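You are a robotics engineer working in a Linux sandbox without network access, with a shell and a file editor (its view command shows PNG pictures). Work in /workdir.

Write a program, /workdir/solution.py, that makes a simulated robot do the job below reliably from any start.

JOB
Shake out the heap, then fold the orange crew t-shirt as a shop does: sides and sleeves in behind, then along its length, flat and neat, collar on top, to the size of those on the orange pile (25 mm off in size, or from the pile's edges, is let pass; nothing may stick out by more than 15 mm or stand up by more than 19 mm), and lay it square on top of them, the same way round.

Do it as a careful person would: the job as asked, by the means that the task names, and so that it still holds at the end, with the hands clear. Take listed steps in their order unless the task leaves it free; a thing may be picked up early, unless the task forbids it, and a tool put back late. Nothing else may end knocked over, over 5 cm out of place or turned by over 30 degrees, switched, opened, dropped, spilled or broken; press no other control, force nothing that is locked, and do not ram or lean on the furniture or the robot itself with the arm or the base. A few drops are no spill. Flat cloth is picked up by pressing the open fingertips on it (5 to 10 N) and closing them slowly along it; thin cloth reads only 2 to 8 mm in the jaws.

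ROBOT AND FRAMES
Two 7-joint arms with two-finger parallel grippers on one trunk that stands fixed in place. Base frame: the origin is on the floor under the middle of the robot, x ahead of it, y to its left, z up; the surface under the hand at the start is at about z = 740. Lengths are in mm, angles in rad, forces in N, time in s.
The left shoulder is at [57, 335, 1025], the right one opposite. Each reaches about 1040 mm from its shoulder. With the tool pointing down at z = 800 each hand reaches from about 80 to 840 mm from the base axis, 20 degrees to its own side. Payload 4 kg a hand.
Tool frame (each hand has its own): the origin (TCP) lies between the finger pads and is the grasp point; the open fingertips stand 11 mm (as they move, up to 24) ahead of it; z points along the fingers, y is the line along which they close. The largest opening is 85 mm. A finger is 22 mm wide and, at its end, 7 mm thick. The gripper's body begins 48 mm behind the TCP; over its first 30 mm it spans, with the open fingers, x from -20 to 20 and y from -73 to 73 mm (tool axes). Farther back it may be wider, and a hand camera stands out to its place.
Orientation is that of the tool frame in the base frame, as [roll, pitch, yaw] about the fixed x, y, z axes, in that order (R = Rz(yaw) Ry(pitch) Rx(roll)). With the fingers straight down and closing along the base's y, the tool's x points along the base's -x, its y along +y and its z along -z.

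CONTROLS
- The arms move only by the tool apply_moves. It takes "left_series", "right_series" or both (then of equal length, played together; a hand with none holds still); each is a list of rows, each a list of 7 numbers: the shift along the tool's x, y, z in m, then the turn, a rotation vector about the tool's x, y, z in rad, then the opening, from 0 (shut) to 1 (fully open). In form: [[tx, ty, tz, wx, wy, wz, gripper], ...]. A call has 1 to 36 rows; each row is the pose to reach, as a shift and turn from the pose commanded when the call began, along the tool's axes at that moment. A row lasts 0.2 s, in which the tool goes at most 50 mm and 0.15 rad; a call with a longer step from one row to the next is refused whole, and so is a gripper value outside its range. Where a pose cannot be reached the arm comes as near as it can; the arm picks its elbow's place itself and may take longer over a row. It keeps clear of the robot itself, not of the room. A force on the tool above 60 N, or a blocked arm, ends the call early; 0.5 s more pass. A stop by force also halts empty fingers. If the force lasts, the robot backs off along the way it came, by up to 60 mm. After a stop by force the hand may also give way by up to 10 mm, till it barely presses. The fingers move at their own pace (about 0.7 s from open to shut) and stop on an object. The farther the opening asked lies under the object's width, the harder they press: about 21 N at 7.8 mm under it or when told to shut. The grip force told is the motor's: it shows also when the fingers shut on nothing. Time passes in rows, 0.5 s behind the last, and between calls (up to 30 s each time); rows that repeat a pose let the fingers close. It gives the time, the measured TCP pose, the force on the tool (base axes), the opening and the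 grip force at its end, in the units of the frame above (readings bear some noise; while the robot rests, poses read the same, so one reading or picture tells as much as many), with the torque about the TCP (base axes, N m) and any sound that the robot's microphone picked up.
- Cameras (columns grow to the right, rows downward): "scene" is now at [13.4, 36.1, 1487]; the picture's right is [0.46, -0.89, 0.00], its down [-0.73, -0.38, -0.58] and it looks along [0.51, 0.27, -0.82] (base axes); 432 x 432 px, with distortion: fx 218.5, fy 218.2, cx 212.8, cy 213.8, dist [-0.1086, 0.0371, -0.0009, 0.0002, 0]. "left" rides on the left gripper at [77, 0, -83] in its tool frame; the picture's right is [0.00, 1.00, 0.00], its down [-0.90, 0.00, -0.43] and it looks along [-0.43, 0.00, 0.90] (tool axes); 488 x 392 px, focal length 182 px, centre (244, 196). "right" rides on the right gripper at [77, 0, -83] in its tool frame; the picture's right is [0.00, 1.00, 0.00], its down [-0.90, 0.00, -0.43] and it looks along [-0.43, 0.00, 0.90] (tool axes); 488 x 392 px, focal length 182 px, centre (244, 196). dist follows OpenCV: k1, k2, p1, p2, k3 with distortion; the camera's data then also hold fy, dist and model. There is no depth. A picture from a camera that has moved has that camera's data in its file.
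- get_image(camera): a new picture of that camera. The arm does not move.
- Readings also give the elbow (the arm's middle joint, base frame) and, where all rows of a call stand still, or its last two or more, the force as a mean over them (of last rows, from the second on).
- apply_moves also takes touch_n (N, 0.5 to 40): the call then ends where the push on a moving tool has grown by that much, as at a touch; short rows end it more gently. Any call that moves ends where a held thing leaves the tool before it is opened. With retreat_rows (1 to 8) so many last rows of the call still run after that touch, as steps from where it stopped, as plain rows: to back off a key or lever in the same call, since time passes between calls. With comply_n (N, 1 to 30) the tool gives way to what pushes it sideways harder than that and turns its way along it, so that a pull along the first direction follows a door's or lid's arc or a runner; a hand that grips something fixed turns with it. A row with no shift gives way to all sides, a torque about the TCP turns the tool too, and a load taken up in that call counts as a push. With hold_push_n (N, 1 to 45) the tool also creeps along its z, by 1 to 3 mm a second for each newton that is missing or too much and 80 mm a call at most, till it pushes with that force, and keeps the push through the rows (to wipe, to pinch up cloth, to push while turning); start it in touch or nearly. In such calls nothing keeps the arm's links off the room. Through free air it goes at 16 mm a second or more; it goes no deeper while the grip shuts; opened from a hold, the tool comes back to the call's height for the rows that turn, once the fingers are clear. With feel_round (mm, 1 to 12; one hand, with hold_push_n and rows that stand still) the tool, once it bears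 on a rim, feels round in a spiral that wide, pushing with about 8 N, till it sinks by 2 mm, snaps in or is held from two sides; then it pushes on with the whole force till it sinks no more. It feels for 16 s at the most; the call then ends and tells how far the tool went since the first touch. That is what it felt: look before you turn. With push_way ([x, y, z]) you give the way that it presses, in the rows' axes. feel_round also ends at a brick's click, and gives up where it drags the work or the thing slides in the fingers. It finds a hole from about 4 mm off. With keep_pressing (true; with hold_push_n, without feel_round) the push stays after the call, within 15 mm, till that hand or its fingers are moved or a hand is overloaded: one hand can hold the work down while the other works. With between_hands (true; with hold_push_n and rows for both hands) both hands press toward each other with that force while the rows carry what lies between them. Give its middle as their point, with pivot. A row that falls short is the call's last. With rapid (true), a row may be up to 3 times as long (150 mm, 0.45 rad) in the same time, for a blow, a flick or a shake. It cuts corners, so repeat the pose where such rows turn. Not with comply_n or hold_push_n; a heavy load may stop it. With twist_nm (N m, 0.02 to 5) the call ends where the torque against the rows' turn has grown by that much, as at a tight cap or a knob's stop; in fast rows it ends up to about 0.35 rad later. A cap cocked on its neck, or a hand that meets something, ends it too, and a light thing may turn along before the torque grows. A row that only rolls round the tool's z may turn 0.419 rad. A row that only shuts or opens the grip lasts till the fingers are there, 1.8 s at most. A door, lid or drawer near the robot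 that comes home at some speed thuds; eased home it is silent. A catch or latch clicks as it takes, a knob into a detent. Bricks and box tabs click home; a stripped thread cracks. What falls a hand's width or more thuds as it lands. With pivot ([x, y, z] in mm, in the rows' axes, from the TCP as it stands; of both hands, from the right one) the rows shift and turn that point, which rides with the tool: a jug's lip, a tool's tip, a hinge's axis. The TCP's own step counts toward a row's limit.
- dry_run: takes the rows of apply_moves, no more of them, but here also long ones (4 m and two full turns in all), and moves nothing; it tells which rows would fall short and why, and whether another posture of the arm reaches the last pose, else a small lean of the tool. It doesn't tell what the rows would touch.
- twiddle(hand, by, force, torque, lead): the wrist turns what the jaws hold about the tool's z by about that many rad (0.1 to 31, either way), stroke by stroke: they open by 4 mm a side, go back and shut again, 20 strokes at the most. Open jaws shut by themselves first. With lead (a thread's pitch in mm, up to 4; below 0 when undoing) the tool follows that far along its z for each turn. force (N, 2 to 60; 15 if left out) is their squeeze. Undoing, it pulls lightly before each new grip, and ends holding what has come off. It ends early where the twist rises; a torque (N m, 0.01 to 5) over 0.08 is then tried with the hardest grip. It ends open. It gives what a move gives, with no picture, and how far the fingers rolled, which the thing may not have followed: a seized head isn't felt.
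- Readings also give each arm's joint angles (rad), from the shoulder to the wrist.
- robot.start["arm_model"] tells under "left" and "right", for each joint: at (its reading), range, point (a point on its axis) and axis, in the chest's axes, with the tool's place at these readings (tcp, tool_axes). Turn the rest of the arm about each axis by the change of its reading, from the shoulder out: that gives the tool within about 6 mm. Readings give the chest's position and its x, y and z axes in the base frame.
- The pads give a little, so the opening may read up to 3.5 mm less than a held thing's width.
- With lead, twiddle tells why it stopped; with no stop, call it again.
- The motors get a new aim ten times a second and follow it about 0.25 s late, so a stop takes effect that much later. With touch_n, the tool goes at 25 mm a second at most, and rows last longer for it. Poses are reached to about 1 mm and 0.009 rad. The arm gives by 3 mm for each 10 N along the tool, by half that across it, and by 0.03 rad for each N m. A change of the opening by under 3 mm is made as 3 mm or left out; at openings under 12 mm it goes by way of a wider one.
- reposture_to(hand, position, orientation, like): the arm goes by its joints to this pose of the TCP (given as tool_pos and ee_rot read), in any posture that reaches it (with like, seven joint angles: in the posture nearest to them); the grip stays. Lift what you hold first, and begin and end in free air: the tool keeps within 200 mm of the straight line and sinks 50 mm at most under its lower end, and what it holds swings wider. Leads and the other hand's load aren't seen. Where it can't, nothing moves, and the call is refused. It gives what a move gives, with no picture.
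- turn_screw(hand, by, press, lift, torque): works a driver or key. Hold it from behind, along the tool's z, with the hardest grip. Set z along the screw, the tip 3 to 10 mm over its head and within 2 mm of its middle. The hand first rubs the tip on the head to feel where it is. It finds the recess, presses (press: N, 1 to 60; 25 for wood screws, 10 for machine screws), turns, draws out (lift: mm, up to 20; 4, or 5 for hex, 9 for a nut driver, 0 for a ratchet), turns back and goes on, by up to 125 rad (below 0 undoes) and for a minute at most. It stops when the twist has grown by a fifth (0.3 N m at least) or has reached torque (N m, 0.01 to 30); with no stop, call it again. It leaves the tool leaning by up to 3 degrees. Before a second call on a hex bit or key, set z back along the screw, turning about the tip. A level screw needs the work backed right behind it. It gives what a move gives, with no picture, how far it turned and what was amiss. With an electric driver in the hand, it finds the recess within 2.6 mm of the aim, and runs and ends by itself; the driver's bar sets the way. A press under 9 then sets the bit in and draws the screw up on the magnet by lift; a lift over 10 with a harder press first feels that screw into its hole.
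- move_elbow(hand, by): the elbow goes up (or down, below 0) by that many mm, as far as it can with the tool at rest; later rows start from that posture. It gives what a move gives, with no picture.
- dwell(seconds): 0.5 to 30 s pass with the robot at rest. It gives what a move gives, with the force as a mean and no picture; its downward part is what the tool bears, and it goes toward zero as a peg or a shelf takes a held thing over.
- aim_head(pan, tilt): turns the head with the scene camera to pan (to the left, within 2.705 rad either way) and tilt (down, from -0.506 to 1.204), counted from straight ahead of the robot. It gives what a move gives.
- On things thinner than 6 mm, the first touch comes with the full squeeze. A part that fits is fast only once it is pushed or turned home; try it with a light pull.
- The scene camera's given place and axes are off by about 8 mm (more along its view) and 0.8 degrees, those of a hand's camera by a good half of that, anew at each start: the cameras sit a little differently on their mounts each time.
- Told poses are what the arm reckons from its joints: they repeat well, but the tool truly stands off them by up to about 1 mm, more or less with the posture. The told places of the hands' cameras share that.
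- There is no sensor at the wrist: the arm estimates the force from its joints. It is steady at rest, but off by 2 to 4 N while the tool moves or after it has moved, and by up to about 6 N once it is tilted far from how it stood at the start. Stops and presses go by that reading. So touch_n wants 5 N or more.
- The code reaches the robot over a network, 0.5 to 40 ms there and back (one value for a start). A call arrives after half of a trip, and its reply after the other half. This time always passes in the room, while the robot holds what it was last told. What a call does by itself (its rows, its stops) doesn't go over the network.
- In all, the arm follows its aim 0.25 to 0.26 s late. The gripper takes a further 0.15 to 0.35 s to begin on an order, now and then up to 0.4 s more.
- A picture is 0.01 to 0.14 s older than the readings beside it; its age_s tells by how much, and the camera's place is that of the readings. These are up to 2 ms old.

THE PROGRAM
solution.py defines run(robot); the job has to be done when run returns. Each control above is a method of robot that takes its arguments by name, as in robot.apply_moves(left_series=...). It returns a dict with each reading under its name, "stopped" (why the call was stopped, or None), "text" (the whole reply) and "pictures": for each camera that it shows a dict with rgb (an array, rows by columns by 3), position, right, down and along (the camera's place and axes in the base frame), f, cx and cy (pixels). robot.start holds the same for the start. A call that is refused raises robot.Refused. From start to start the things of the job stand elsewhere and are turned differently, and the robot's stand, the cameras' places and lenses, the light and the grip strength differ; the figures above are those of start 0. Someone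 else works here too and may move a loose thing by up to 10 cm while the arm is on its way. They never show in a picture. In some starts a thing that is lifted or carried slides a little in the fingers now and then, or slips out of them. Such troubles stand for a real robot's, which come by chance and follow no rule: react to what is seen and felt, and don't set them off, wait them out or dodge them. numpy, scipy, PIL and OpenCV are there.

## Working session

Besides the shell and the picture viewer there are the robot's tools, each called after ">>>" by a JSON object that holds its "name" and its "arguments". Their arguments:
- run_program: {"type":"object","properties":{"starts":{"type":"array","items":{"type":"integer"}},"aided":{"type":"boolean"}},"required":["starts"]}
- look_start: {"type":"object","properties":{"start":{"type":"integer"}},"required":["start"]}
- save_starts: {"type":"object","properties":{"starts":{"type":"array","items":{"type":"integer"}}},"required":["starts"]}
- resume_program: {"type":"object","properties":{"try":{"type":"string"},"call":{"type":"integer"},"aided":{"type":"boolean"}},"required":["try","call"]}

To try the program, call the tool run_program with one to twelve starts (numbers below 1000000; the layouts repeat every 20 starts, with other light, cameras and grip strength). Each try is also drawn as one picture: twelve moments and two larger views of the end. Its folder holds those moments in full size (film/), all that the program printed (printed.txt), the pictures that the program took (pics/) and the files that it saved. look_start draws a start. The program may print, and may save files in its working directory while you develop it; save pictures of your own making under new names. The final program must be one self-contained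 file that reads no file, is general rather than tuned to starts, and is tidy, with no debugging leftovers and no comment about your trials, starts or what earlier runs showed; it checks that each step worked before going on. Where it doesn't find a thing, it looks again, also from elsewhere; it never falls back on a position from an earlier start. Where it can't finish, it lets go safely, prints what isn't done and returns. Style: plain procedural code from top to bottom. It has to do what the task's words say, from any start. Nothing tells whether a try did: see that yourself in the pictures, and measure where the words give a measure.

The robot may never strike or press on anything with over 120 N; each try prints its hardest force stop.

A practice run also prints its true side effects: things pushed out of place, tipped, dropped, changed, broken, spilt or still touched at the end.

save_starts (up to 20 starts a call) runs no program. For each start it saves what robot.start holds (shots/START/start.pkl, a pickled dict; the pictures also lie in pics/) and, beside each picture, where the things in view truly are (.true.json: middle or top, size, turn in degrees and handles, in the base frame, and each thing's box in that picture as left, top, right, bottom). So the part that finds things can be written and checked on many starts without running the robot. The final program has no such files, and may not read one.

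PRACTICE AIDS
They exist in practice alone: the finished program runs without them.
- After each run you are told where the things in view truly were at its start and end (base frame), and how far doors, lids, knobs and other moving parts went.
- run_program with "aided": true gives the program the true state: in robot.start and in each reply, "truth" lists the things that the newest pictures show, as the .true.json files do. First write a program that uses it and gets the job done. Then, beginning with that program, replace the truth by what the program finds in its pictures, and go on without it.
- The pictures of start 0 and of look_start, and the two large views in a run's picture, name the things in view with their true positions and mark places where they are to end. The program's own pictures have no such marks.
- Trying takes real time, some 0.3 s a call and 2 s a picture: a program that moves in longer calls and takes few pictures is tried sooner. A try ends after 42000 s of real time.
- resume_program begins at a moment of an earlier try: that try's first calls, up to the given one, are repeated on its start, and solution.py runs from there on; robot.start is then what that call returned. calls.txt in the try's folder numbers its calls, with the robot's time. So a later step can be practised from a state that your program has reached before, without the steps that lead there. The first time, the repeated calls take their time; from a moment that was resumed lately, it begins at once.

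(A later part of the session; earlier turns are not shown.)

View /workdir/view/a.png

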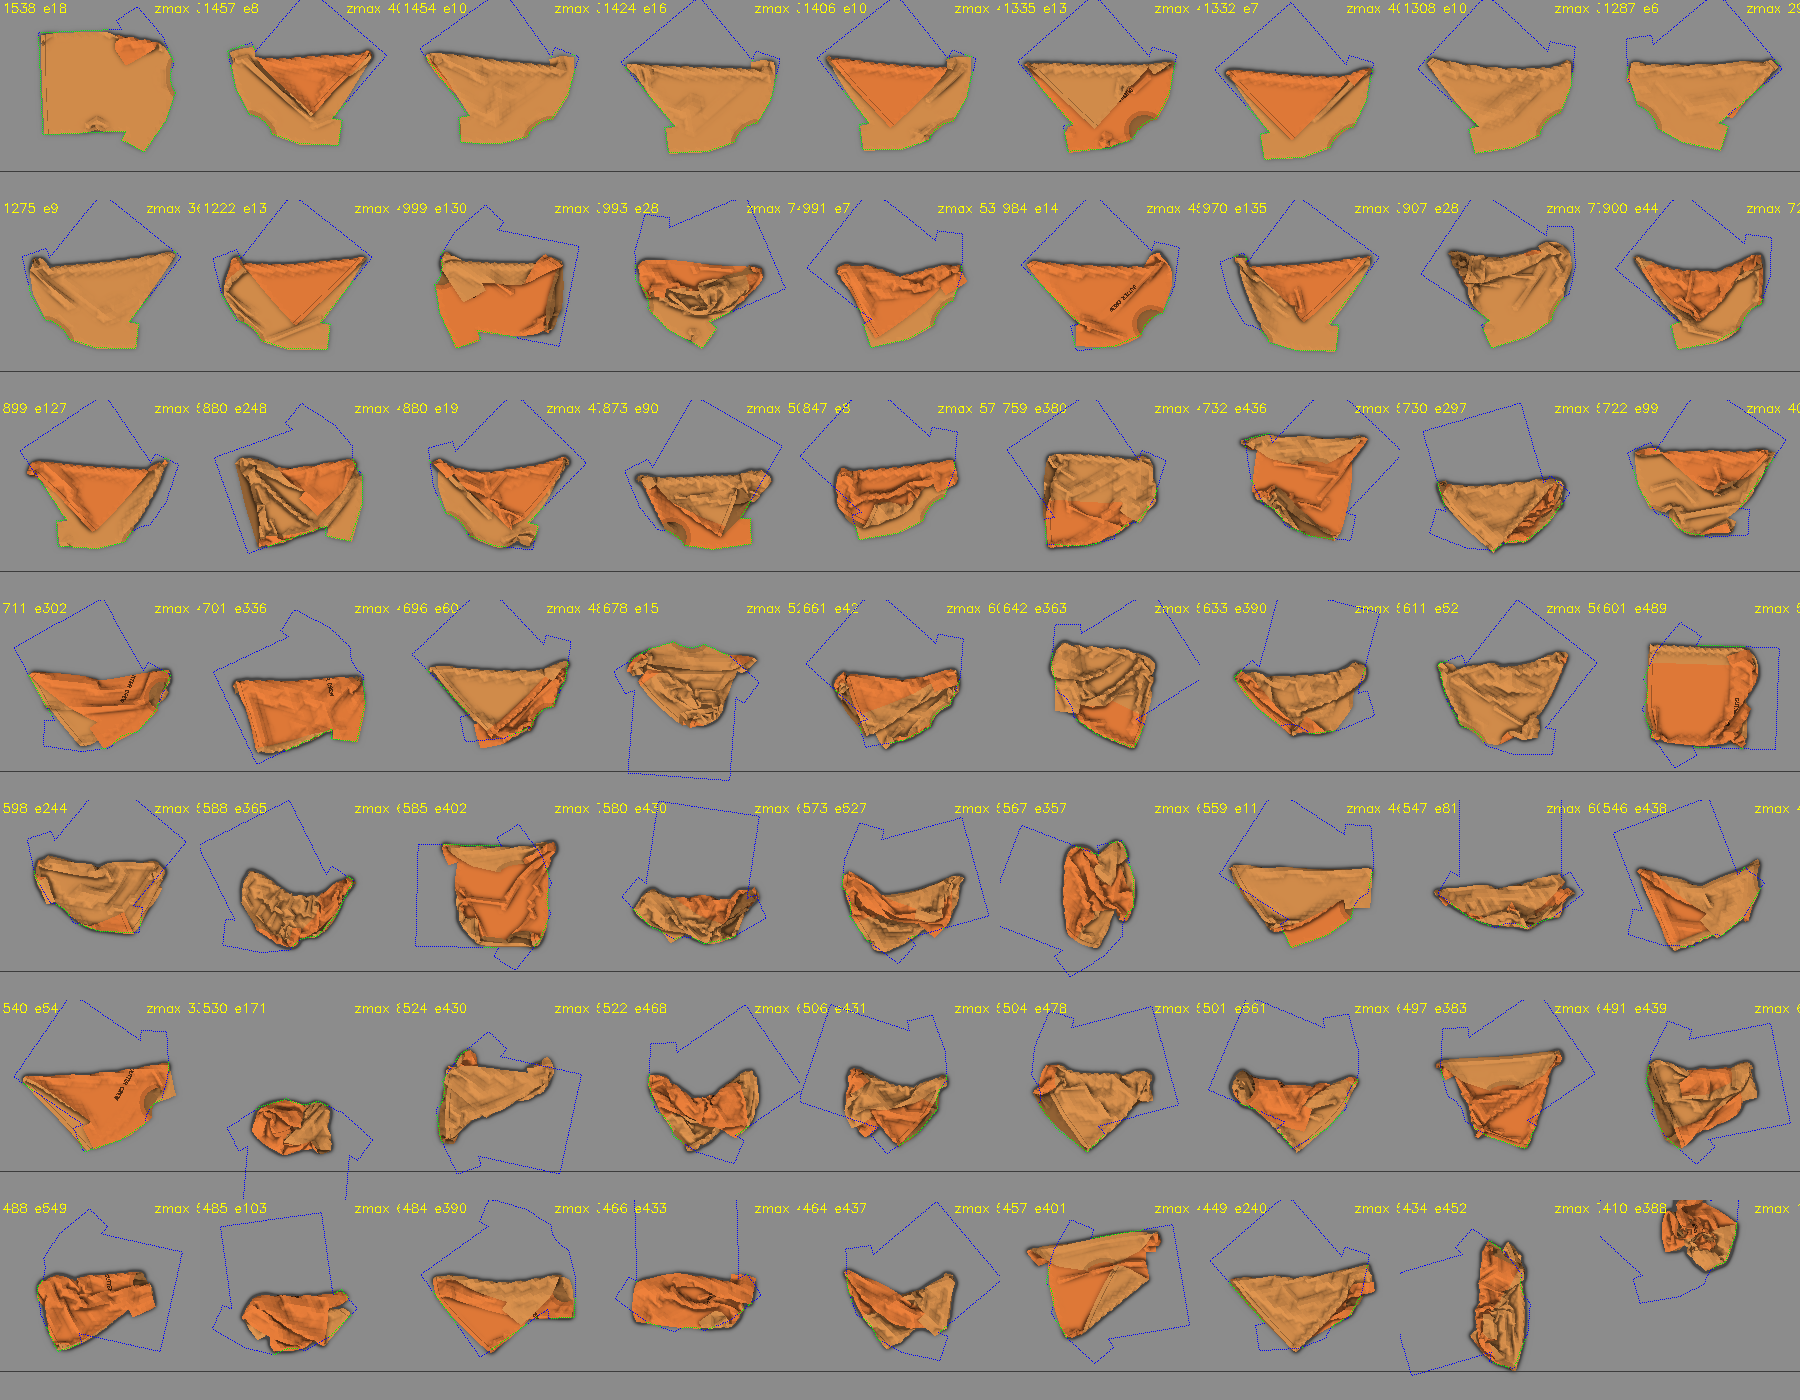

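```bash
cd /workdir; ls; ls src sim tools data | head -120; wc -l src/* sim/*.py; ps aux | grep python | head
```

```text
data
loc.sh
local
pics
pr.sh
runs
shots
sim
solution.py
src
start0
tools
view
data:
u0.pkl
u1.pkl
u10.pkl
u11.pkl
u12.pkl
u13.pkl
u14.pkl
u15.pkl
u16.pkl
u17.pkl
u18.pkl
u19.pkl
u2.pkl
u20.pkl
u21.pkl
u24.pkl
u25.pkl
u26.pkl
u27.pkl
u28.pkl
u29.pkl
u3.pkl
u30.pkl
u31.pkl
u32.pkl
u33.pkl
u34.pkl
u35.pkl
u36.pkl
u37.pkl
u38.pkl
u39.pkl
u4.pkl
u40.pkl
u41.pkl
u42.pkl
u43.pkl
u44.pkl
u45.pkl
u5.pkl
u6.pkl
u7.pkl
u8.pkl
u9.pkl

sim:
cloth.py
gen.py
jit.py
kern.py
kin.py
mock.py
pins.py

src:
base.py
common.py
exp.py
fit.py

tools:
sheet.py
vz.py
  125 src/base.py
  133 src/common.py
  248 src/exp.py
  103 src/fit.py
   82 sim/cloth.py
   44 sim/gen.py
  143 sim/jit.py
  155 sim/kern.py
   41 sim/kin.py
  199 sim/mock.py
   46 sim/pins.py
 1319 total
agent     2893  0.0  0.0   4320  2684 ?        S    01:06   0:00 grep python
```

```bash
cd /workdir; cat src/base.py src/common.py
```

```text
import numpy as np
import cv2
from scipy.spatial.transform import Rotation as Rot

HANDS = ("left", "right")
S = {}


def V(*a):
    return np.array(a, float)


def unit(v):
    v = np.asarray(v, float)
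    return v / max(np.linalg.norm(v), 1e-9)


def rotv(axis, a):
    return Rot.from_rotvec(unit(axis) * a).as_matrix()


def down(yaw, lean=0.0, side=0.0):
    """fingers down, tool x at yaw; lean swings the fingers toward tool x, side toward tool y"""
    R = rotv([0, 0, 1], yaw) @ np.diag([1.0, -1.0, -1.0])
    return R @ rotv([0, 1, 0], lean) @ rotv([1, 0, 0], -side)


def axes(z, x):
    z = unit(z)
    x = unit(np.asarray(x, float) - z * np.dot(x, z))
    return np.stack([x, np.cross(z, x), z], 1)


def measured(h):
    r = S["last"]
    return np.array(r[h + "_tool_pos"], float), Rot.from_euler("xyz", r[h + "_ee_rot"]).as_matrix()


def note(r, sync=()):
    S["last"] = r
    for h in HANDS:
        p, R = measured(h)
        c = S[h]
        if h in sync or np.linalg.norm(p - c["p"]) > 8 or Rot.from_matrix(c["R"].T @ R).magnitude() > 0.05:
            c["p"], c["R"] = p, R
    return r


def init(robot):
    S["robot"] = robot
    S["last"] = robot.start
    for h in HANDS:
        p, R = measured(h)
        w = robot.start[h + "_gripper_width"]
        S[h] = {"p": p, "R": R, "g": 0.0 if w < 15 and robot.start[h + "_grasp_force"] > 5 else min(1.0, w / 85.0)}


def rows_of(h, poses):
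    c = S[h]
    return [[*map(float, c["R"].T @ (p - c["p"]) / 1000), *map(float, Rot.from_matrix(c["R"].T @ R).as_rotvec()), float(g)]
            for p, R, g in poses]


def play(series, **kw):
    n = len(next(iter(series.values())))
    for i in range(0, n, 36):
        args = {h + "_series": rows_of(h, s[i:i + 36]) for h, s in series.items()}
        r = S["robot"].apply_moves(**args, **kw)
        for h, s in series.items():
            S[h]["p"], S[h]["R"], S[h]["g"] = s[i:i + 36][-1]
        note(r, sync=series if (r["stopped"] or "hold_push_n" in kw) else ())
        if r["stopped"]:
            print("stopped:", r["stopped"])
            break
    return r


def W(p=None, R=None, g=None):
    return (p, R, g)


def path(legs, step=45.0, turn=0.14):
    """legs: list of {hand: (p, R, g)}; both hands run each leg together"""
    hands = sorted({h for leg in legs for h in leg if h in HANDS})
    cur = {h: (S[h]["p"], S[h]["R"], S[h]["g"]) for h in hands}
    out = {h: [] for h in hands}
    for leg in legs:
        to, n = {}, leg.get("n", 1)
        for h in hands:
            p, R, g = (cur[h][i] if v is None else v for i, v in enumerate(leg.get(h, (None,) * 3)))
            p = np.asarray(p, float)
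            w = Rot.from_matrix(cur[h][1].T @ R).as_rotvec()
            to[h] = (p, R, g, w)
            n = max(n, int(np.ceil(np.linalg.norm(p - cur[h][0]) / leg.get("step", step))), int(np.ceil(np.linalg.norm(w) / turn)))
        for h in hands:
            p, R, g, w = to[h]
            p0, R0, g0 = cur[h]
            for k in range(1, n + 1):
                t = k / n
                out[h].append((p0 + t * (p - p0), R0 @ Rot.from_rotvec(w * t).as_matrix(), g0 + t * (g - g0)))
            cur[h] = (p, R, g)
    return out


def go(*legs, step=45.0, turn=0.14, **kw):
    return play(path(legs, step, turn), **kw)


def snap(cam):
    r = S["robot"].get_image(camera=cam)
    S["truth"] = r.get("truth")
    return r["pictures"][cam]


def show(tag=""):
    r = S["last"]
    print(tag, "t=%.1f" % r["clock"], *["| %s %s F%s w%.1f q%s" % (h[0], r[h + "_tool_pos"], r[h + "_wrist_force"], r[h + "_gripper_width"], np.round(r[h + "_joint angles"], 2).tolist()) for h in HANDS])


def truth():
    t = S.get("truth") or []
    t = t["things"] if isinstance(t, dict) else t
    for th in t:
        if "own_corners" in th:
            print("   truth", {k: th[k] for k in th if k not in ("name", "box", "corners")})

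TABLE = 740.0
SHOULDER = {"left": V(57, 335, 1025), "right": V(57, -335, 1025)}
SIGN = {"left": 1.0, "right": -1.0}
OTHER = {"left": "right", "right": "left"}
RES = 3.0
X0, Y0 = 120.0, -600.0
GX, GY = np.meshgrid(X0 + RES * np.arange(310), Y0 + RES * np.arange(500), indexing="ij")


def wrap(a):
    return (a + np.pi) % (2 * np.pi) - np.pi


def ang(v):
    return float(np.arctan2(v[1], v[0]))


def dirv(a):
    return V(np.cos(a), np.sin(a))


def P3(p, z):
    return V(p[0], p[1], z)


def azimuth(h, p):
    return ang(np.asarray(p[:2]) - SHOULDER[h][:2])


def reach(h, p, yaw=None, least=0.0, span=700.0):
    """the orientation with the least lean that keeps the wrist within the arm's span"""
    yaw = azimuth(h, p) if yaw is None else yaw
    leans = np.arange(least, 2.2, 0.03)
    d = [np.linalg.norm(np.asarray(p) - 310 * down(yaw, a)[:, 2] - SHOULDER[h]) for a in leans]
    ok = [a for a, e in zip(leans, d) if e < span]
    return down(yaw, ok[0] if ok else leans[int(np.argmin(d))])


def at(h, p, yaw=None, least=0.0, g=None):
    return W(p, reach(h, p, yaw, least), g)


def facing(h, p, a):
    """of the two yaws a and a + pi, the one that points away from the shoulder"""
    az = azimuth(h, p)
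    return az + wrap(2 * (a - az)) / 2


def project(pic, P):
    d = np.asarray(P, float) - pic["position"]
    z = d @ pic["along"]
    zz = np.maximum(z, 1.0)
    x, y = d @ pic["right"] / zz, d @ pic["down"] / zz
    r2 = x * x + y * y
    bad = (z < 20) | (r2 > 3.5)
    if pic.get("dist") is not None:
        k1, k2, p1, p2, k3 = pic["dist"]
        g = 1 + k1 * r2 + k2 * r2 ** 2 + k3 * r2 ** 3
        x, y = x * g + 2 * p1 * x * y + p2 * (r2 + 2 * x * x), y * g + p1 * (r2 + 2 * y * y) + 2 * p2 * x * y
    u, v = pic["cx"] + pic["f"] * x, pic["cy"] + pic.get("fy", pic["f"]) * y
    return np.where(bad, -9, u).astype(np.float32), np.where(bad, -9, v).astype(np.float32)


def orangeness(rgb):
    c = cv2.GaussianBlur(rgb.astype(np.float32), (0, 0), 0.6)
    return (c[..., 0] - c[..., 2]) / (c.sum(-1) + 20)


def sample(pic, P):
    return cv2.remap(orangeness(pic["rgb"]), *project(pic, P), cv2.INTER_LINEAR)


def tidy(mask):
    m = cv2.morphologyEx(mask.astype(np.uint8), cv2.MORPH_OPEN, np.ones((2, 2), np.uint8), anchor=(0, 0)) & mask
    cs, _ = cv2.findContours(m.astype(np.uint8), cv2.RETR_EXTERNAL, cv2.CHAIN_APPROX_NONE)
    return sorted(cs, key=lambda c: -cv2.contourArea(c))


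def outlines(pic, z=TABLE + 4, skip=True):
    m = sample(pic, np.stack([GX, GY, np.full_like(GX, z)], -1)) > 0.19
    m &= (GY > -490) & (GX > 200) & (GY < 850)
    if skip:
        for zz in (TABLE, TABLE + 42):
            c = pic["position"]
            q = c[:2] + (S["pile"] - c[:2]) * (c[2] - z) / (c[2] - zz)
            k = np.zeros(m.shape, np.uint8)
            pts = np.round(((q - [X0, Y0]) / RES)[:, ::-1]).astype(np.int32)
            cv2.fillPoly(k, [pts], 1)
            cv2.polylines(k, [pts], True, 1, 14)
            m &= k == 0
    return [c[:, 0, ::-1] * RES + [X0, Y0] for c in tidy(m) if cv2.contourArea(c) * RES ** 2 > 2500]


def hanging(pic, x):
    """outline (y, z) of the cloth that hangs in the plane at x"""
    Y, Z = np.meshgrid(np.arange(-600, 900, 4.0), np.arange(760, 1850, 4.0), indexing="ij")
    P = np.stack([np.full_like(Y, x), Y, Z], -1)
    cs = [c[:, 0, ::-1] * 4.0 + [-600, 760] for c in tidy(sample(pic, P) > 0.19)[:3] if cv2.contourArea(c) > 300]
    return max(cs, key=lambda c: c[:, 1].max())


def tip_ahead(w):
    return 11 + 55 * (np.sqrt(1 - (0.652 - (85 - w) / 114) ** 2) - 0.758)


def low_pose(h, p, yaw, w, gap):
    """the pose with the fingertips gap above the table at p"""
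    R = reach(h, P3(p, TABLE + 20), yaw, span=715)
    lean = np.arccos(-R[2, 2])
    return P3(p, TABLE + gap + 11 * np.sin(lean)) - R[:, 2] * tip_ahead(w), R


def pinch(spots, w=60.0, how="push"):
    """spots: {hand: (xy, yaw)}"""
    up = {h: low_pose(h, p, a, w, 70) for h, (p, a) in spots.items()}
    lo = {h: low_pose(h, p, a, w, 7 if how == "push" else 1.5) for h, (p, a) in spots.items()}
    go({h: W(*up[h], w / 85) for h in spots}, {}, {h: W(*lo[h]) for h in spots}, {}, step=90, turn=0.3, rapid=True)
    show("  low")
    if how == "push":
        h0 = list(spots)[0]
        go({**{h: W() for h in spots}, "n": 3}, {**{h: W(g=0.0) for h in spots}, "n": S.get("close_n", 3)}, hold_push_n=7.0)
    else:
        go({**{h: W(S[h]["p"] + [0, 0, 0.02], g=0.35) for h in spots}}, {h: W(S[h]["p"] + [0, 0, tip_ahead(5) - tip_ahead(w) - 2], g=0.0) for h in spots}, {"n": 2})
    show("  pinched")


def shake(hands, d, n=2):
    base = {h: S[h]["p"].copy() for h in hands}
    legs = []
    for _ in range(n):
        legs += [{h: W(base[h] + d) for h in hands}, {h: W(base[h]) for h in hands}]
    go(*legs, step=149, rapid=True)
```

```bash
cd /workdir; cat src/exp.py src/fit.py
```

```text
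FAST = dict(step=90, turn=0.3, rapid=True)


def look(cams, tag):
    pics = {c: snap(c) for c in cams}
    show(tag)
    truth()
    return pics


def view_pose(h, p, z):
    yaw = azimuth(h, p)
    R = down(yaw, 0.45)
    q = P3(p, z) - R @ V(77, 0, -83)
    return W(q, reach(h, q, yaw, 0.45))


def tip_of(c, d, inset):
    s = c @ d
    near = c[s > s.max() - 2 * inset]
    n = V(-d[1], d[0])
    t = c[np.argmax(s)]
    near = near[np.abs((near - t) @ n) < 50]
    u = unit(t - near.mean(0)) + d
    return t - unit(u) * inset


def regrasp(h, first):
    o = OTHER[h]
    spot = V(540, 150) if h == "left" else V(540, 220)
    d = V(0, 1) if h == "left" else unit(V(0.5, -1))
    top = P3(spot, 1700)
    if first:
        go({h: at(h, P3(spot, 1200), least=0.4)}, {h: at(h, top), o: at(o, V(450, -300, 1100))}, **FAST)
    else:
        side = V(520, spot[1] + SIGN[o] * 290, 1120)
        go({h: W(S[h]["p"] + [0, 0, 90])}, {h: at(h, P3(spot, 1120), least=0.3), o: at(o, side, least=0.3)}, {o: W(g=1.0)},
           {h: at(h, P3(spot, 1300), least=0.7), "n": 3}, {h: at(h, top), o: at(o, side + [-60, SIGN[o] * 150, 50], least=0.2)}, **FAST)
    shake([h], V(0, 0, -110), 3)
    look(["scene"], "swing")
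    go({h: W(), "n": 2})
    c = hanging(look(["scene"], "hang " + h)["scene"], spot[0])
    L = top[2] - c[:, 1].min()
    print("  length", L, c[np.argmin(c[:, 1])])
    touch = min(top[2], TABLE + L + 20)
    end = P3(spot + d * 260, touch - 230)
    go({h: at(h, P3(spot, touch), least=0.6)}, {h: at(h, end, least=0.6), o: view_pose(o, spot - d * 120, 1100), "step": 60}, **FAST)
    pic = look([o, "scene"], "laid")[o]
    t = tip_of(outlines(pic)[0], -d, 22)
    print("  tip", t)
    pinch({o: (t, facing(o, t, ang(d)))}, how=S["how"])
    return L


def stretch(L, z, y0, x=560.0):
    return {h: at(h, V(x, y0 + SIGN[h] * L / 2, z), -SIGN[h] * 0.2 + 0.3 * azimuth(h, V(x, y0 + SIGN[h] * L / 2)), 0.5 if x > 450 else 0.0) for h in HANDS}


def true_shirt():
    return [t for t in S["truth"] if "own_corners" in t][0]


def run(robot):
    import os, re
    k = int(re.findall(r"\d+", os.getcwd())[-1])
    init(robot)
    S["how"] = "push" if k % 3 else "pos"
    go({"left": W([450, 450, 1150], down(np.pi / 2)), "right": W([450, -100, 1150], down(np.pi / 2))},
       {"left": W([480, 400, 1200], down(0, 0.45)), "right": W([480, -200, 1200], down(0, 0.45))}, **FAST)
    note(robot.aim_head(pan=0.25, tilt=0.45))
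    pics = look(["left", "right"], "start")
    c = min(outlines(pics["right"], TABLE + 39, False)[:2], key=lambda c: c[:, 1].mean())
    S["pile"] = cv2.boxPoints(cv2.minAreaRect(c.astype(np.float32))).astype(float)
    heap = outlines(pics["left"], TABLE + 50)[0].mean(0) + [(k % 4 - 1.5) * 20, (k % 5 - 2) * 15]
    print("pile", S["pile"].round().tolist(), "heap", heap)
    if k >= 106:
        return by_truth(k)
    go({"left": W(P3(heap, 930), down(0), 0.7)}, {"left": W(P3(heap, 795))}, {}, {"left": W(g=0.0)}, **FAST)
    show("heap")
    regrasp("left", True)
    L = regrasp("right", False)
    new = "left"
    if k % 2:
        L = regrasp("left", False)
        new = "right"
    span = L - 70
    go({new: W(S[new]["p"] + [0, 0, 100])}, stretch(span * 0.7, 1300, 150), stretch(span, 1450, 150), **FAST)
    shake(HANDS, V(0, 0, -110), 2)
    c = hanging(look(["scene"], "diagonal")["scene"], 560)
    apex = c[np.argmin(c[:, 1])]
    h = "left" if apex[0] > 150 else "right"
    o = OTHER[h]
    depth = 1450 - apex[1]
    print("  apex", apex, "hem hand", h)
    y0 = 230 if h == "left" else 380
    s2 = span * (0.97 if h == "left" else 0.85)
    go(stretch(s2, TABLE + depth + 20, y0, 350), {**stretch(s2, TABLE + 130, y0, 350 + min(depth - 80, 400)), "step": 60}, {h: W(g=1.0)}, {}, {}, **FAST)
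    go({h: W(S[h]["p"] + [0, 0, 150])}, {h: view_pose(h, V(420, 300), 1200)}, **FAST)
    pic = look([h, "scene"], "diagonal laid")[h]
    t = tip_of(outlines(pic)[0], V(-1, 0), 22)
    print("  tip", t)
    pinch({h: (t, facing(h, t, 0.0))}, how=S["how"])
    go({h: W(S[h]["p"] + [0, 0, 100])}, stretch(500, 1250, 230), stretch(600, 1480, 230), **FAST)
    shake(HANDS, V(0, 0, -110), 2)
    look(["scene"], "sleeves slack")
    go(stretch(900, 1480, 230), step=10, touch_n=6.0)
    look(["scene"], "sleeves taut")
    span = np.linalg.norm(S["left"]["p"] - S["right"]["p"]) - 30
    go(stretch(span, 1480, 230), **FAST)
    shake(HANDS, V(0, 0, -110), 2)
    c = hanging(look(["scene"], "sleeves")["scene"], 560)
    depth = 1480 - c[:, 1].min()
    go(stretch(span, TABLE + depth + 20, 330, 300), {**stretch(span, TABLE + 90, 330, 830), "step": 60}, {h: W(g=1.0) for h in HANDS}, {}, {}, **FAST)
    go({h: W(S[h]["p"] + [-50, 0, 150]) for h in HANDS}, {"left": view_pose("left", V(560, 420), 1350), "right": view_pose("right", V(480, 0), 1250)}, **FAST)
    look(["left", "right", "scene"], "laid from sleeves")
    hem_lay(k) if k % 2 == 0 else None


def corners():
    return np.array(true_shirt()["own_corners"], float)


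def overview(tag):
    go({h: W(S[h]["p"] + [0, 0, 120]) for h in HANDS}, {"left": view_pose("left", V(600, 520), 1330), "right": view_pose("right", V(560, 0), 1250)}, **FAST)
    look(["left", "right", "scene"], tag)


def hem_lay(k, held=False):
    if not held:
        C = corners()[:2, :2]
        cen = np.array(true_shirt()["centre"][:2])
        C = C[np.argsort(-C[:, 1])]
        if np.linalg.norm(C[0] - C[1]) < 220 or C[:, 0].min() < 255:
            return
        T = [c + unit(cen - c) * 22 for c in C]
        pinch({h: (t, facing(h, t, 0.0)) for h, t in zip(HANDS, T)}, how=S["how"])
    if held != "air":
        go({h: W(S[h]["p"] + [0, 0, 90]) for h in HANDS}, stretch(350, 1250, 200), **FAST)
    go(stretch(380, 1540, 200), **FAST)
    go(stretch(620, 1540, 200), step=10, touch_n=6.0)
    look(["scene"], "hem taut")
    span = np.linalg.norm(S["left"]["p"] - S["right"]["p"]) - 15
    go(stretch(span, 1540, 200), **FAST)
    shake(HANDS, V(0, 0, -110), 3)
    go({"left": W(), "n": 2})
    look(["scene"], "hem hold")
    L = 1540 - true_shirt()["neck"][2]

    go(stretch(span, TABLE + L - 10, 310, 790), {**stretch(span, TABLE + L * 0.5, 330, 560), "step": 70}, {**stretch(span, TABLE + 45, 350, 285), "step": 70}, {}, **FAST)
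    go({h: W(g=0.6) for h in HANDS})
    overview("laid from hem")


def fold_with(k, P, mid, n, along):
    d = {h: (P[h] - mid) @ n - 143 for h in P}
    print("fold", P, d)
    if min(d.values()) < 20:
        return False
    yaw = {h: facing(h, P[h], ang(n) + (np.pi / 2 if along else 0)) for h in P}
    pinch({h: (P[h], yaw[h]) for h in P}, w=50.0, how=S["how"])
    look(list(P), "fold grip")
    legs = []
    for t in np.linspace(0, np.pi, 9)[1:]:
        leg = {}
        for h in P:
            p, R = low_pose(h, P[h] + n * d[h] * (np.cos(t) - 1), yaw[h], 5, 0)
            leg[h] = W(p + [0, 0, 0.85 * d[h] * np.sin(t) + 12], R)
        legs.append(leg)
    go(*legs, {}, **FAST)
    look(["scene"], "fold down")
    go({h: W(g=0.45) for h in P})
    return True


def side_fold(k):
    C = corners()[:, :2]
    neck = np.array(true_shirt()["neck"][:2])
    mid = C[:2].mean(0)
    u = unit(neck - mid)
    if u[0] < 0.8 or np.linalg.norm(C[0] - C[1]) < 380 or np.linalg.norm(neck - mid) < 500:
        return
    for n in (V(u[1], -u[0]), V(-u[1], u[0])):
        C = corners()[:, :2]
        hem = max(C[:2], key=lambda c: c @ n) - n * 15 + u * 22
        tip = max(C[2:], key=lambda c: c @ n) - n * 20 - u * 22
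        hem[0] = max(hem[0], 268)
        if n[1] < 0:
            fold_with(k, {"right": hem, "left": tip}, mid, n, k % 2)
        else:
            tip[1] = min(tip[1], 760)
            fold_with(k, {"left": tip}, mid, n, k % 2)
            go({"left": W(S["left"]["p"] + [0, 0, 120])}, {"left": at("left", P3(hem, 900))}, **FAST)
            fold_with(k, {"left": hem}, mid, n, k % 2)
        overview("folded")


def by_truth(k):
    C = corners()[:, :2]
    cen = np.array(true_shirt()["centre"][:2])
    t = C[0] + unit(cen - C[0]) * 8
    pinch({"left": (t, facing("left", t, ang(cen - C[0])))}, w=50.0, how=S["how"])
    spot = V(540, 200)
    go({"left": at("left", P3(spot, 1200), least=0.4)}, {"left": at("left", P3(spot, 1720)), "right": W([450, -250, 1150], down(1.1, 1.45))}, **FAST)
    shake(["left"], V(0, 0, -110), 3)
    go({"left": W(), "n": 2})
    look(["scene", "right"], "hang hem")
    j = int(np.argmin(corners()[:2, 2]))
    B = corners()[j]
    off = B[:2] - np.array(true_shirt()["centre"][:2])
    if k >= 108:
        off = B[:2] - spot
        need = wrap(np.radians(-125) - ang(off))
        turn = np.clip(need, -1.15, 1.15)
        top = V(500, 200, 1690)
        az = azimuth("left", top)
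        go({"left": W(top, down(az + turn, 1.92))}, {"n": 5}, turn=0.14)
        look(["scene", "right"], "hang turned")
        B = corners()[j]
        a = np.clip(wrap(ang(top[:2] - B[:2]) - 1.0) + 1.0, 0.35, 1.75)
        print("need", need, "approach", a, "wanted", ang(top[:2] - B[:2]))
        R = down(a, np.pi / 2 - 0.15)
        B = B + [0, 0, 8]
        go({"right": W(B - 150 * R[:, 2], R, 0.7)}, {}, **FAST)
        look(["right"], "before corner")
        B = corners()[j] + [0, 0, 8]
        go({"right": W(B + 3 * R[:, 2])}, {}, {"right": W(g=0.0)})
        look(["right", "scene"], "corner")
        go({"right": W(S["right"]["p"] + [0, -100, 120]), "left": W(S["left"]["p"] + [0, 120, -100])}, stretch(380, 1500, 200), **FAST)
        hem_lay(k, "air")
        return side_fold(k)
    low = corners()[:, 2].min()
    ways = [(V(520, 20), V(520, 600)), (V(300, 220), V(850, 200)), (V(850, 180), V(330, 220))]
    a, b = min(ways, key=lambda w: unit(w[1] - w[0]) @ unit(off))
    touch = min(1700, 1720 - low + TABLE + 10)
    print("offset", off, "way", a, b)
    go({"left": at("left", P3(a, touch)), "right": at("right", V(350, -300, 1100), least=0.3)},
       {"left": at("left", P3((a + b) / 2, max(touch - 330, 1000)), least=0.6), "step": 60}, {"left": at("left", P3(b, max(touch - 660, 930)), least=0.6), "step": 60},
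       {"right": view_pose("right", V(500, 100), 1150)}, **FAST)
    look(["right", "scene"], "laid fan")
    B = corners()[j][:2]
    t = B + unit(np.array(true_shirt()["centre"][:2]) - B) * 10
    if np.linalg.norm(S["left"]["p"][:2] - t) < 200 or t[1] > S["left"]["p"][1] + 100:
        print("close hands")
        return
    pinch({"right": (t, facing("right", t, ang(b - a)))}, w=50.0, how=S["how"])
    hem_lay(k, True)
    side_fold(k)

# The pattern of a crew t-shirt lying flat: half of its outline, as (across, up from the hem).
HALF_PATTERN = np.array([(0, 650), (25, 652), (50, 659), (75, 672), (210, 620), (365, 500),
                         (298, 392), (255, 415), (255, 0), (0, 0)], float)
PATTERN = np.vstack([HALF_PATTERN[::-1], HALF_PATTERN[1:-1] * [-1, 1]])


def resample(polygon, step, smooth):
    """Evenly spaced points round a closed polygon, and their outward normals."""
    closed = np.vstack([polygon, polygon[:1]]).astype(float)
    along = np.r_[0, np.cumsum(np.linalg.norm(np.diff(closed, axis=0), axis=1))]
    marks = np.linspace(0, along[-1], max(int(along[-1] / step), 8), endpoint=False)
    points = np.stack([np.interp(marks, along, closed[:, k]) for k in (0, 1)], 1)
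    tangent = gaussian_filter1d(points, smooth / step, axis=0, order=1, mode="wrap")
    sense = np.sign(cv2.contourArea(points.astype(np.float32), True))
    normals = sense * tangent[:, ::-1] * [1, -1]
    return points, normals / (np.linalg.norm(normals, axis=1, keepdims=True) + 1e-9)


EDGE, EDGE_NORMALS = resample(PATTERN, 10, 7)


def turned(points, angle):
    c, s = np.cos(angle), np.sin(angle)
    return np.asarray(points, float) @ np.array([[c, s], [-s, c]])


def placed(fit, points):
    return turned(points, fit["angle"]) + fit["origin"]


def unplaced(fit, points):
    return turned(np.asarray(points, float) - fit["origin"], -fit["angle"])


def settle(fit, rim, normals, tree, edge, edge_normals):
    """Slide and turn a model's edge onto the rim; notes how well each of its points is met."""
    for width in (22, 16, 12, 10, 8, 8, 8):
        points, facing = placed(fit, edge), turned(edge_normals, fit["angle"])
        far, i = tree.query(np.hstack([points, 22 * facing]))
        fit["met"] = np.exp(-0.5 * (far / (width + 2)) ** 2)
        weight = fit["met"] + 1e-6
        middle = weight @ points / weight.sum()
        arm = points - middle
        rows = np.c_[normals[i], (arm[:, 0] * normals[i, 1] - arm[:, 1] * normals[i, 0]) / 200]
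        gap = ((rim[i] - points) * normals[i]).sum(1)
        step = np.linalg.solve(rows.T @ (rows * weight[:, None]) + 0.3 * np.eye(3), rows.T @ (gap * weight))
        fit["origin"] = turned(fit["origin"] - middle, step[2] / 200) + middle + step[:2]
        fit["angle"] += step[2] / 200
    return fit


def fit_pattern(outline, lettering):
    """The pose of the pattern that explains most of the outline of a partly open shirt."""
    rim, normals = resample(outline, 4, 7)
    tree = cKDTree(np.hstack([rim, 22 * normals]))
    guesses = []
    for angle in np.arange(0, 2 * np.pi, 0.07):
        i, j = np.nonzero(turned(EDGE_NORMALS, angle) @ normals[::2].T > 0.94)
        cells = np.round((rim[::2][j] - turned(EDGE - [0, 450], angle)[i]) / 12).astype(int)
        low = cells.min(0)
        votes = np.zeros(cells.max(0) - low + 1, np.float32)
        np.add.at(votes, tuple((cells - low).T), EDGE_WEIGHT[i])
        votes = cv2.GaussianBlur(votes, (0, 0), 0.9)
        best = np.unravel_index(votes.argmax(), votes.shape)
        guesses.append((votes.max(), angle, (best + low) * 12.0 - turned([0, 450], angle)))
    inner = filling(outline, 15)
    fits = []
    for _, angle, origin in sorted(guesses, key=lambda g: -g[0])[:36]:
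        fit = settle({"angle": angle, "origin": origin}, rim, normals, tree, EDGE, EDGE_NORMALS)
        fit["spill"] = np.mean(depth_in(PATTERN, unplaced(fit, inner)) < -15)
        ink = unplaced(fit, lettering)
        fit["ink"] = np.sum((np.abs(ink[:, 0]) < 115) & (np.abs(ink[:, 1] - 457) < 45)) * CELL ** 2
        fit["score"] = 10 * fit["met"] @ EDGE_WEIGHT - 2500 * fit["spill"] + min(fit["ink"] / 8, 150)
        fits.append(fit)
    return max(fits, key=lambda f: f["score"])


EDGE_WEIGHT = np.where(EDGE[:, 1] < 380, 0.55, np.where(np.abs(EDGE[:, 0]) < 90, 2.0, 1.2))


def depth_in(polygon, points):
    """How far each point lies inside the polygon; below zero outside."""
    polygon = np.asarray(polygon, np.float32)
    return np.array([cv2.pointPolygonTest(polygon, (float(x), float(y)), True) for x, y in points])


def filling(outline, step):
    low = outline.min(0)
    mask = np.zeros(((outline.max(0) - low) / step).astype(int) + 2, np.uint8)
    cv2.fillPoly(mask, [np.round((outline - low) / step).astype(np.int32)[:, ::-1]], 1)
    return np.argwhere(mask) * step + low


def share_met(fit, part):
    return float(fit["met"][part].mean())


NECK = (np.abs(EDGE[:, 0]) < 85) & (EDGE[:, 1] > 600)
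SHOULDERS = [(EDGE[:, 0] * s > 85) & (EDGE[:, 0] * s < 200) & (EDGE[:, 1] > 600) for s in (-1, 1)]
SLEEVES = [(EDGE[:, 0] * s > 200) & (EDGE[:, 1] > 380) for s in (-1, 1)]
SIDES = [(EDGE[:, 0] * s > 240) & (EDGE[:, 1] < 380) for s in (-1, 1)]
HEM = (EDGE[:, 1] < 5) & (np.abs(EDGE[:, 0]) < 240)
```

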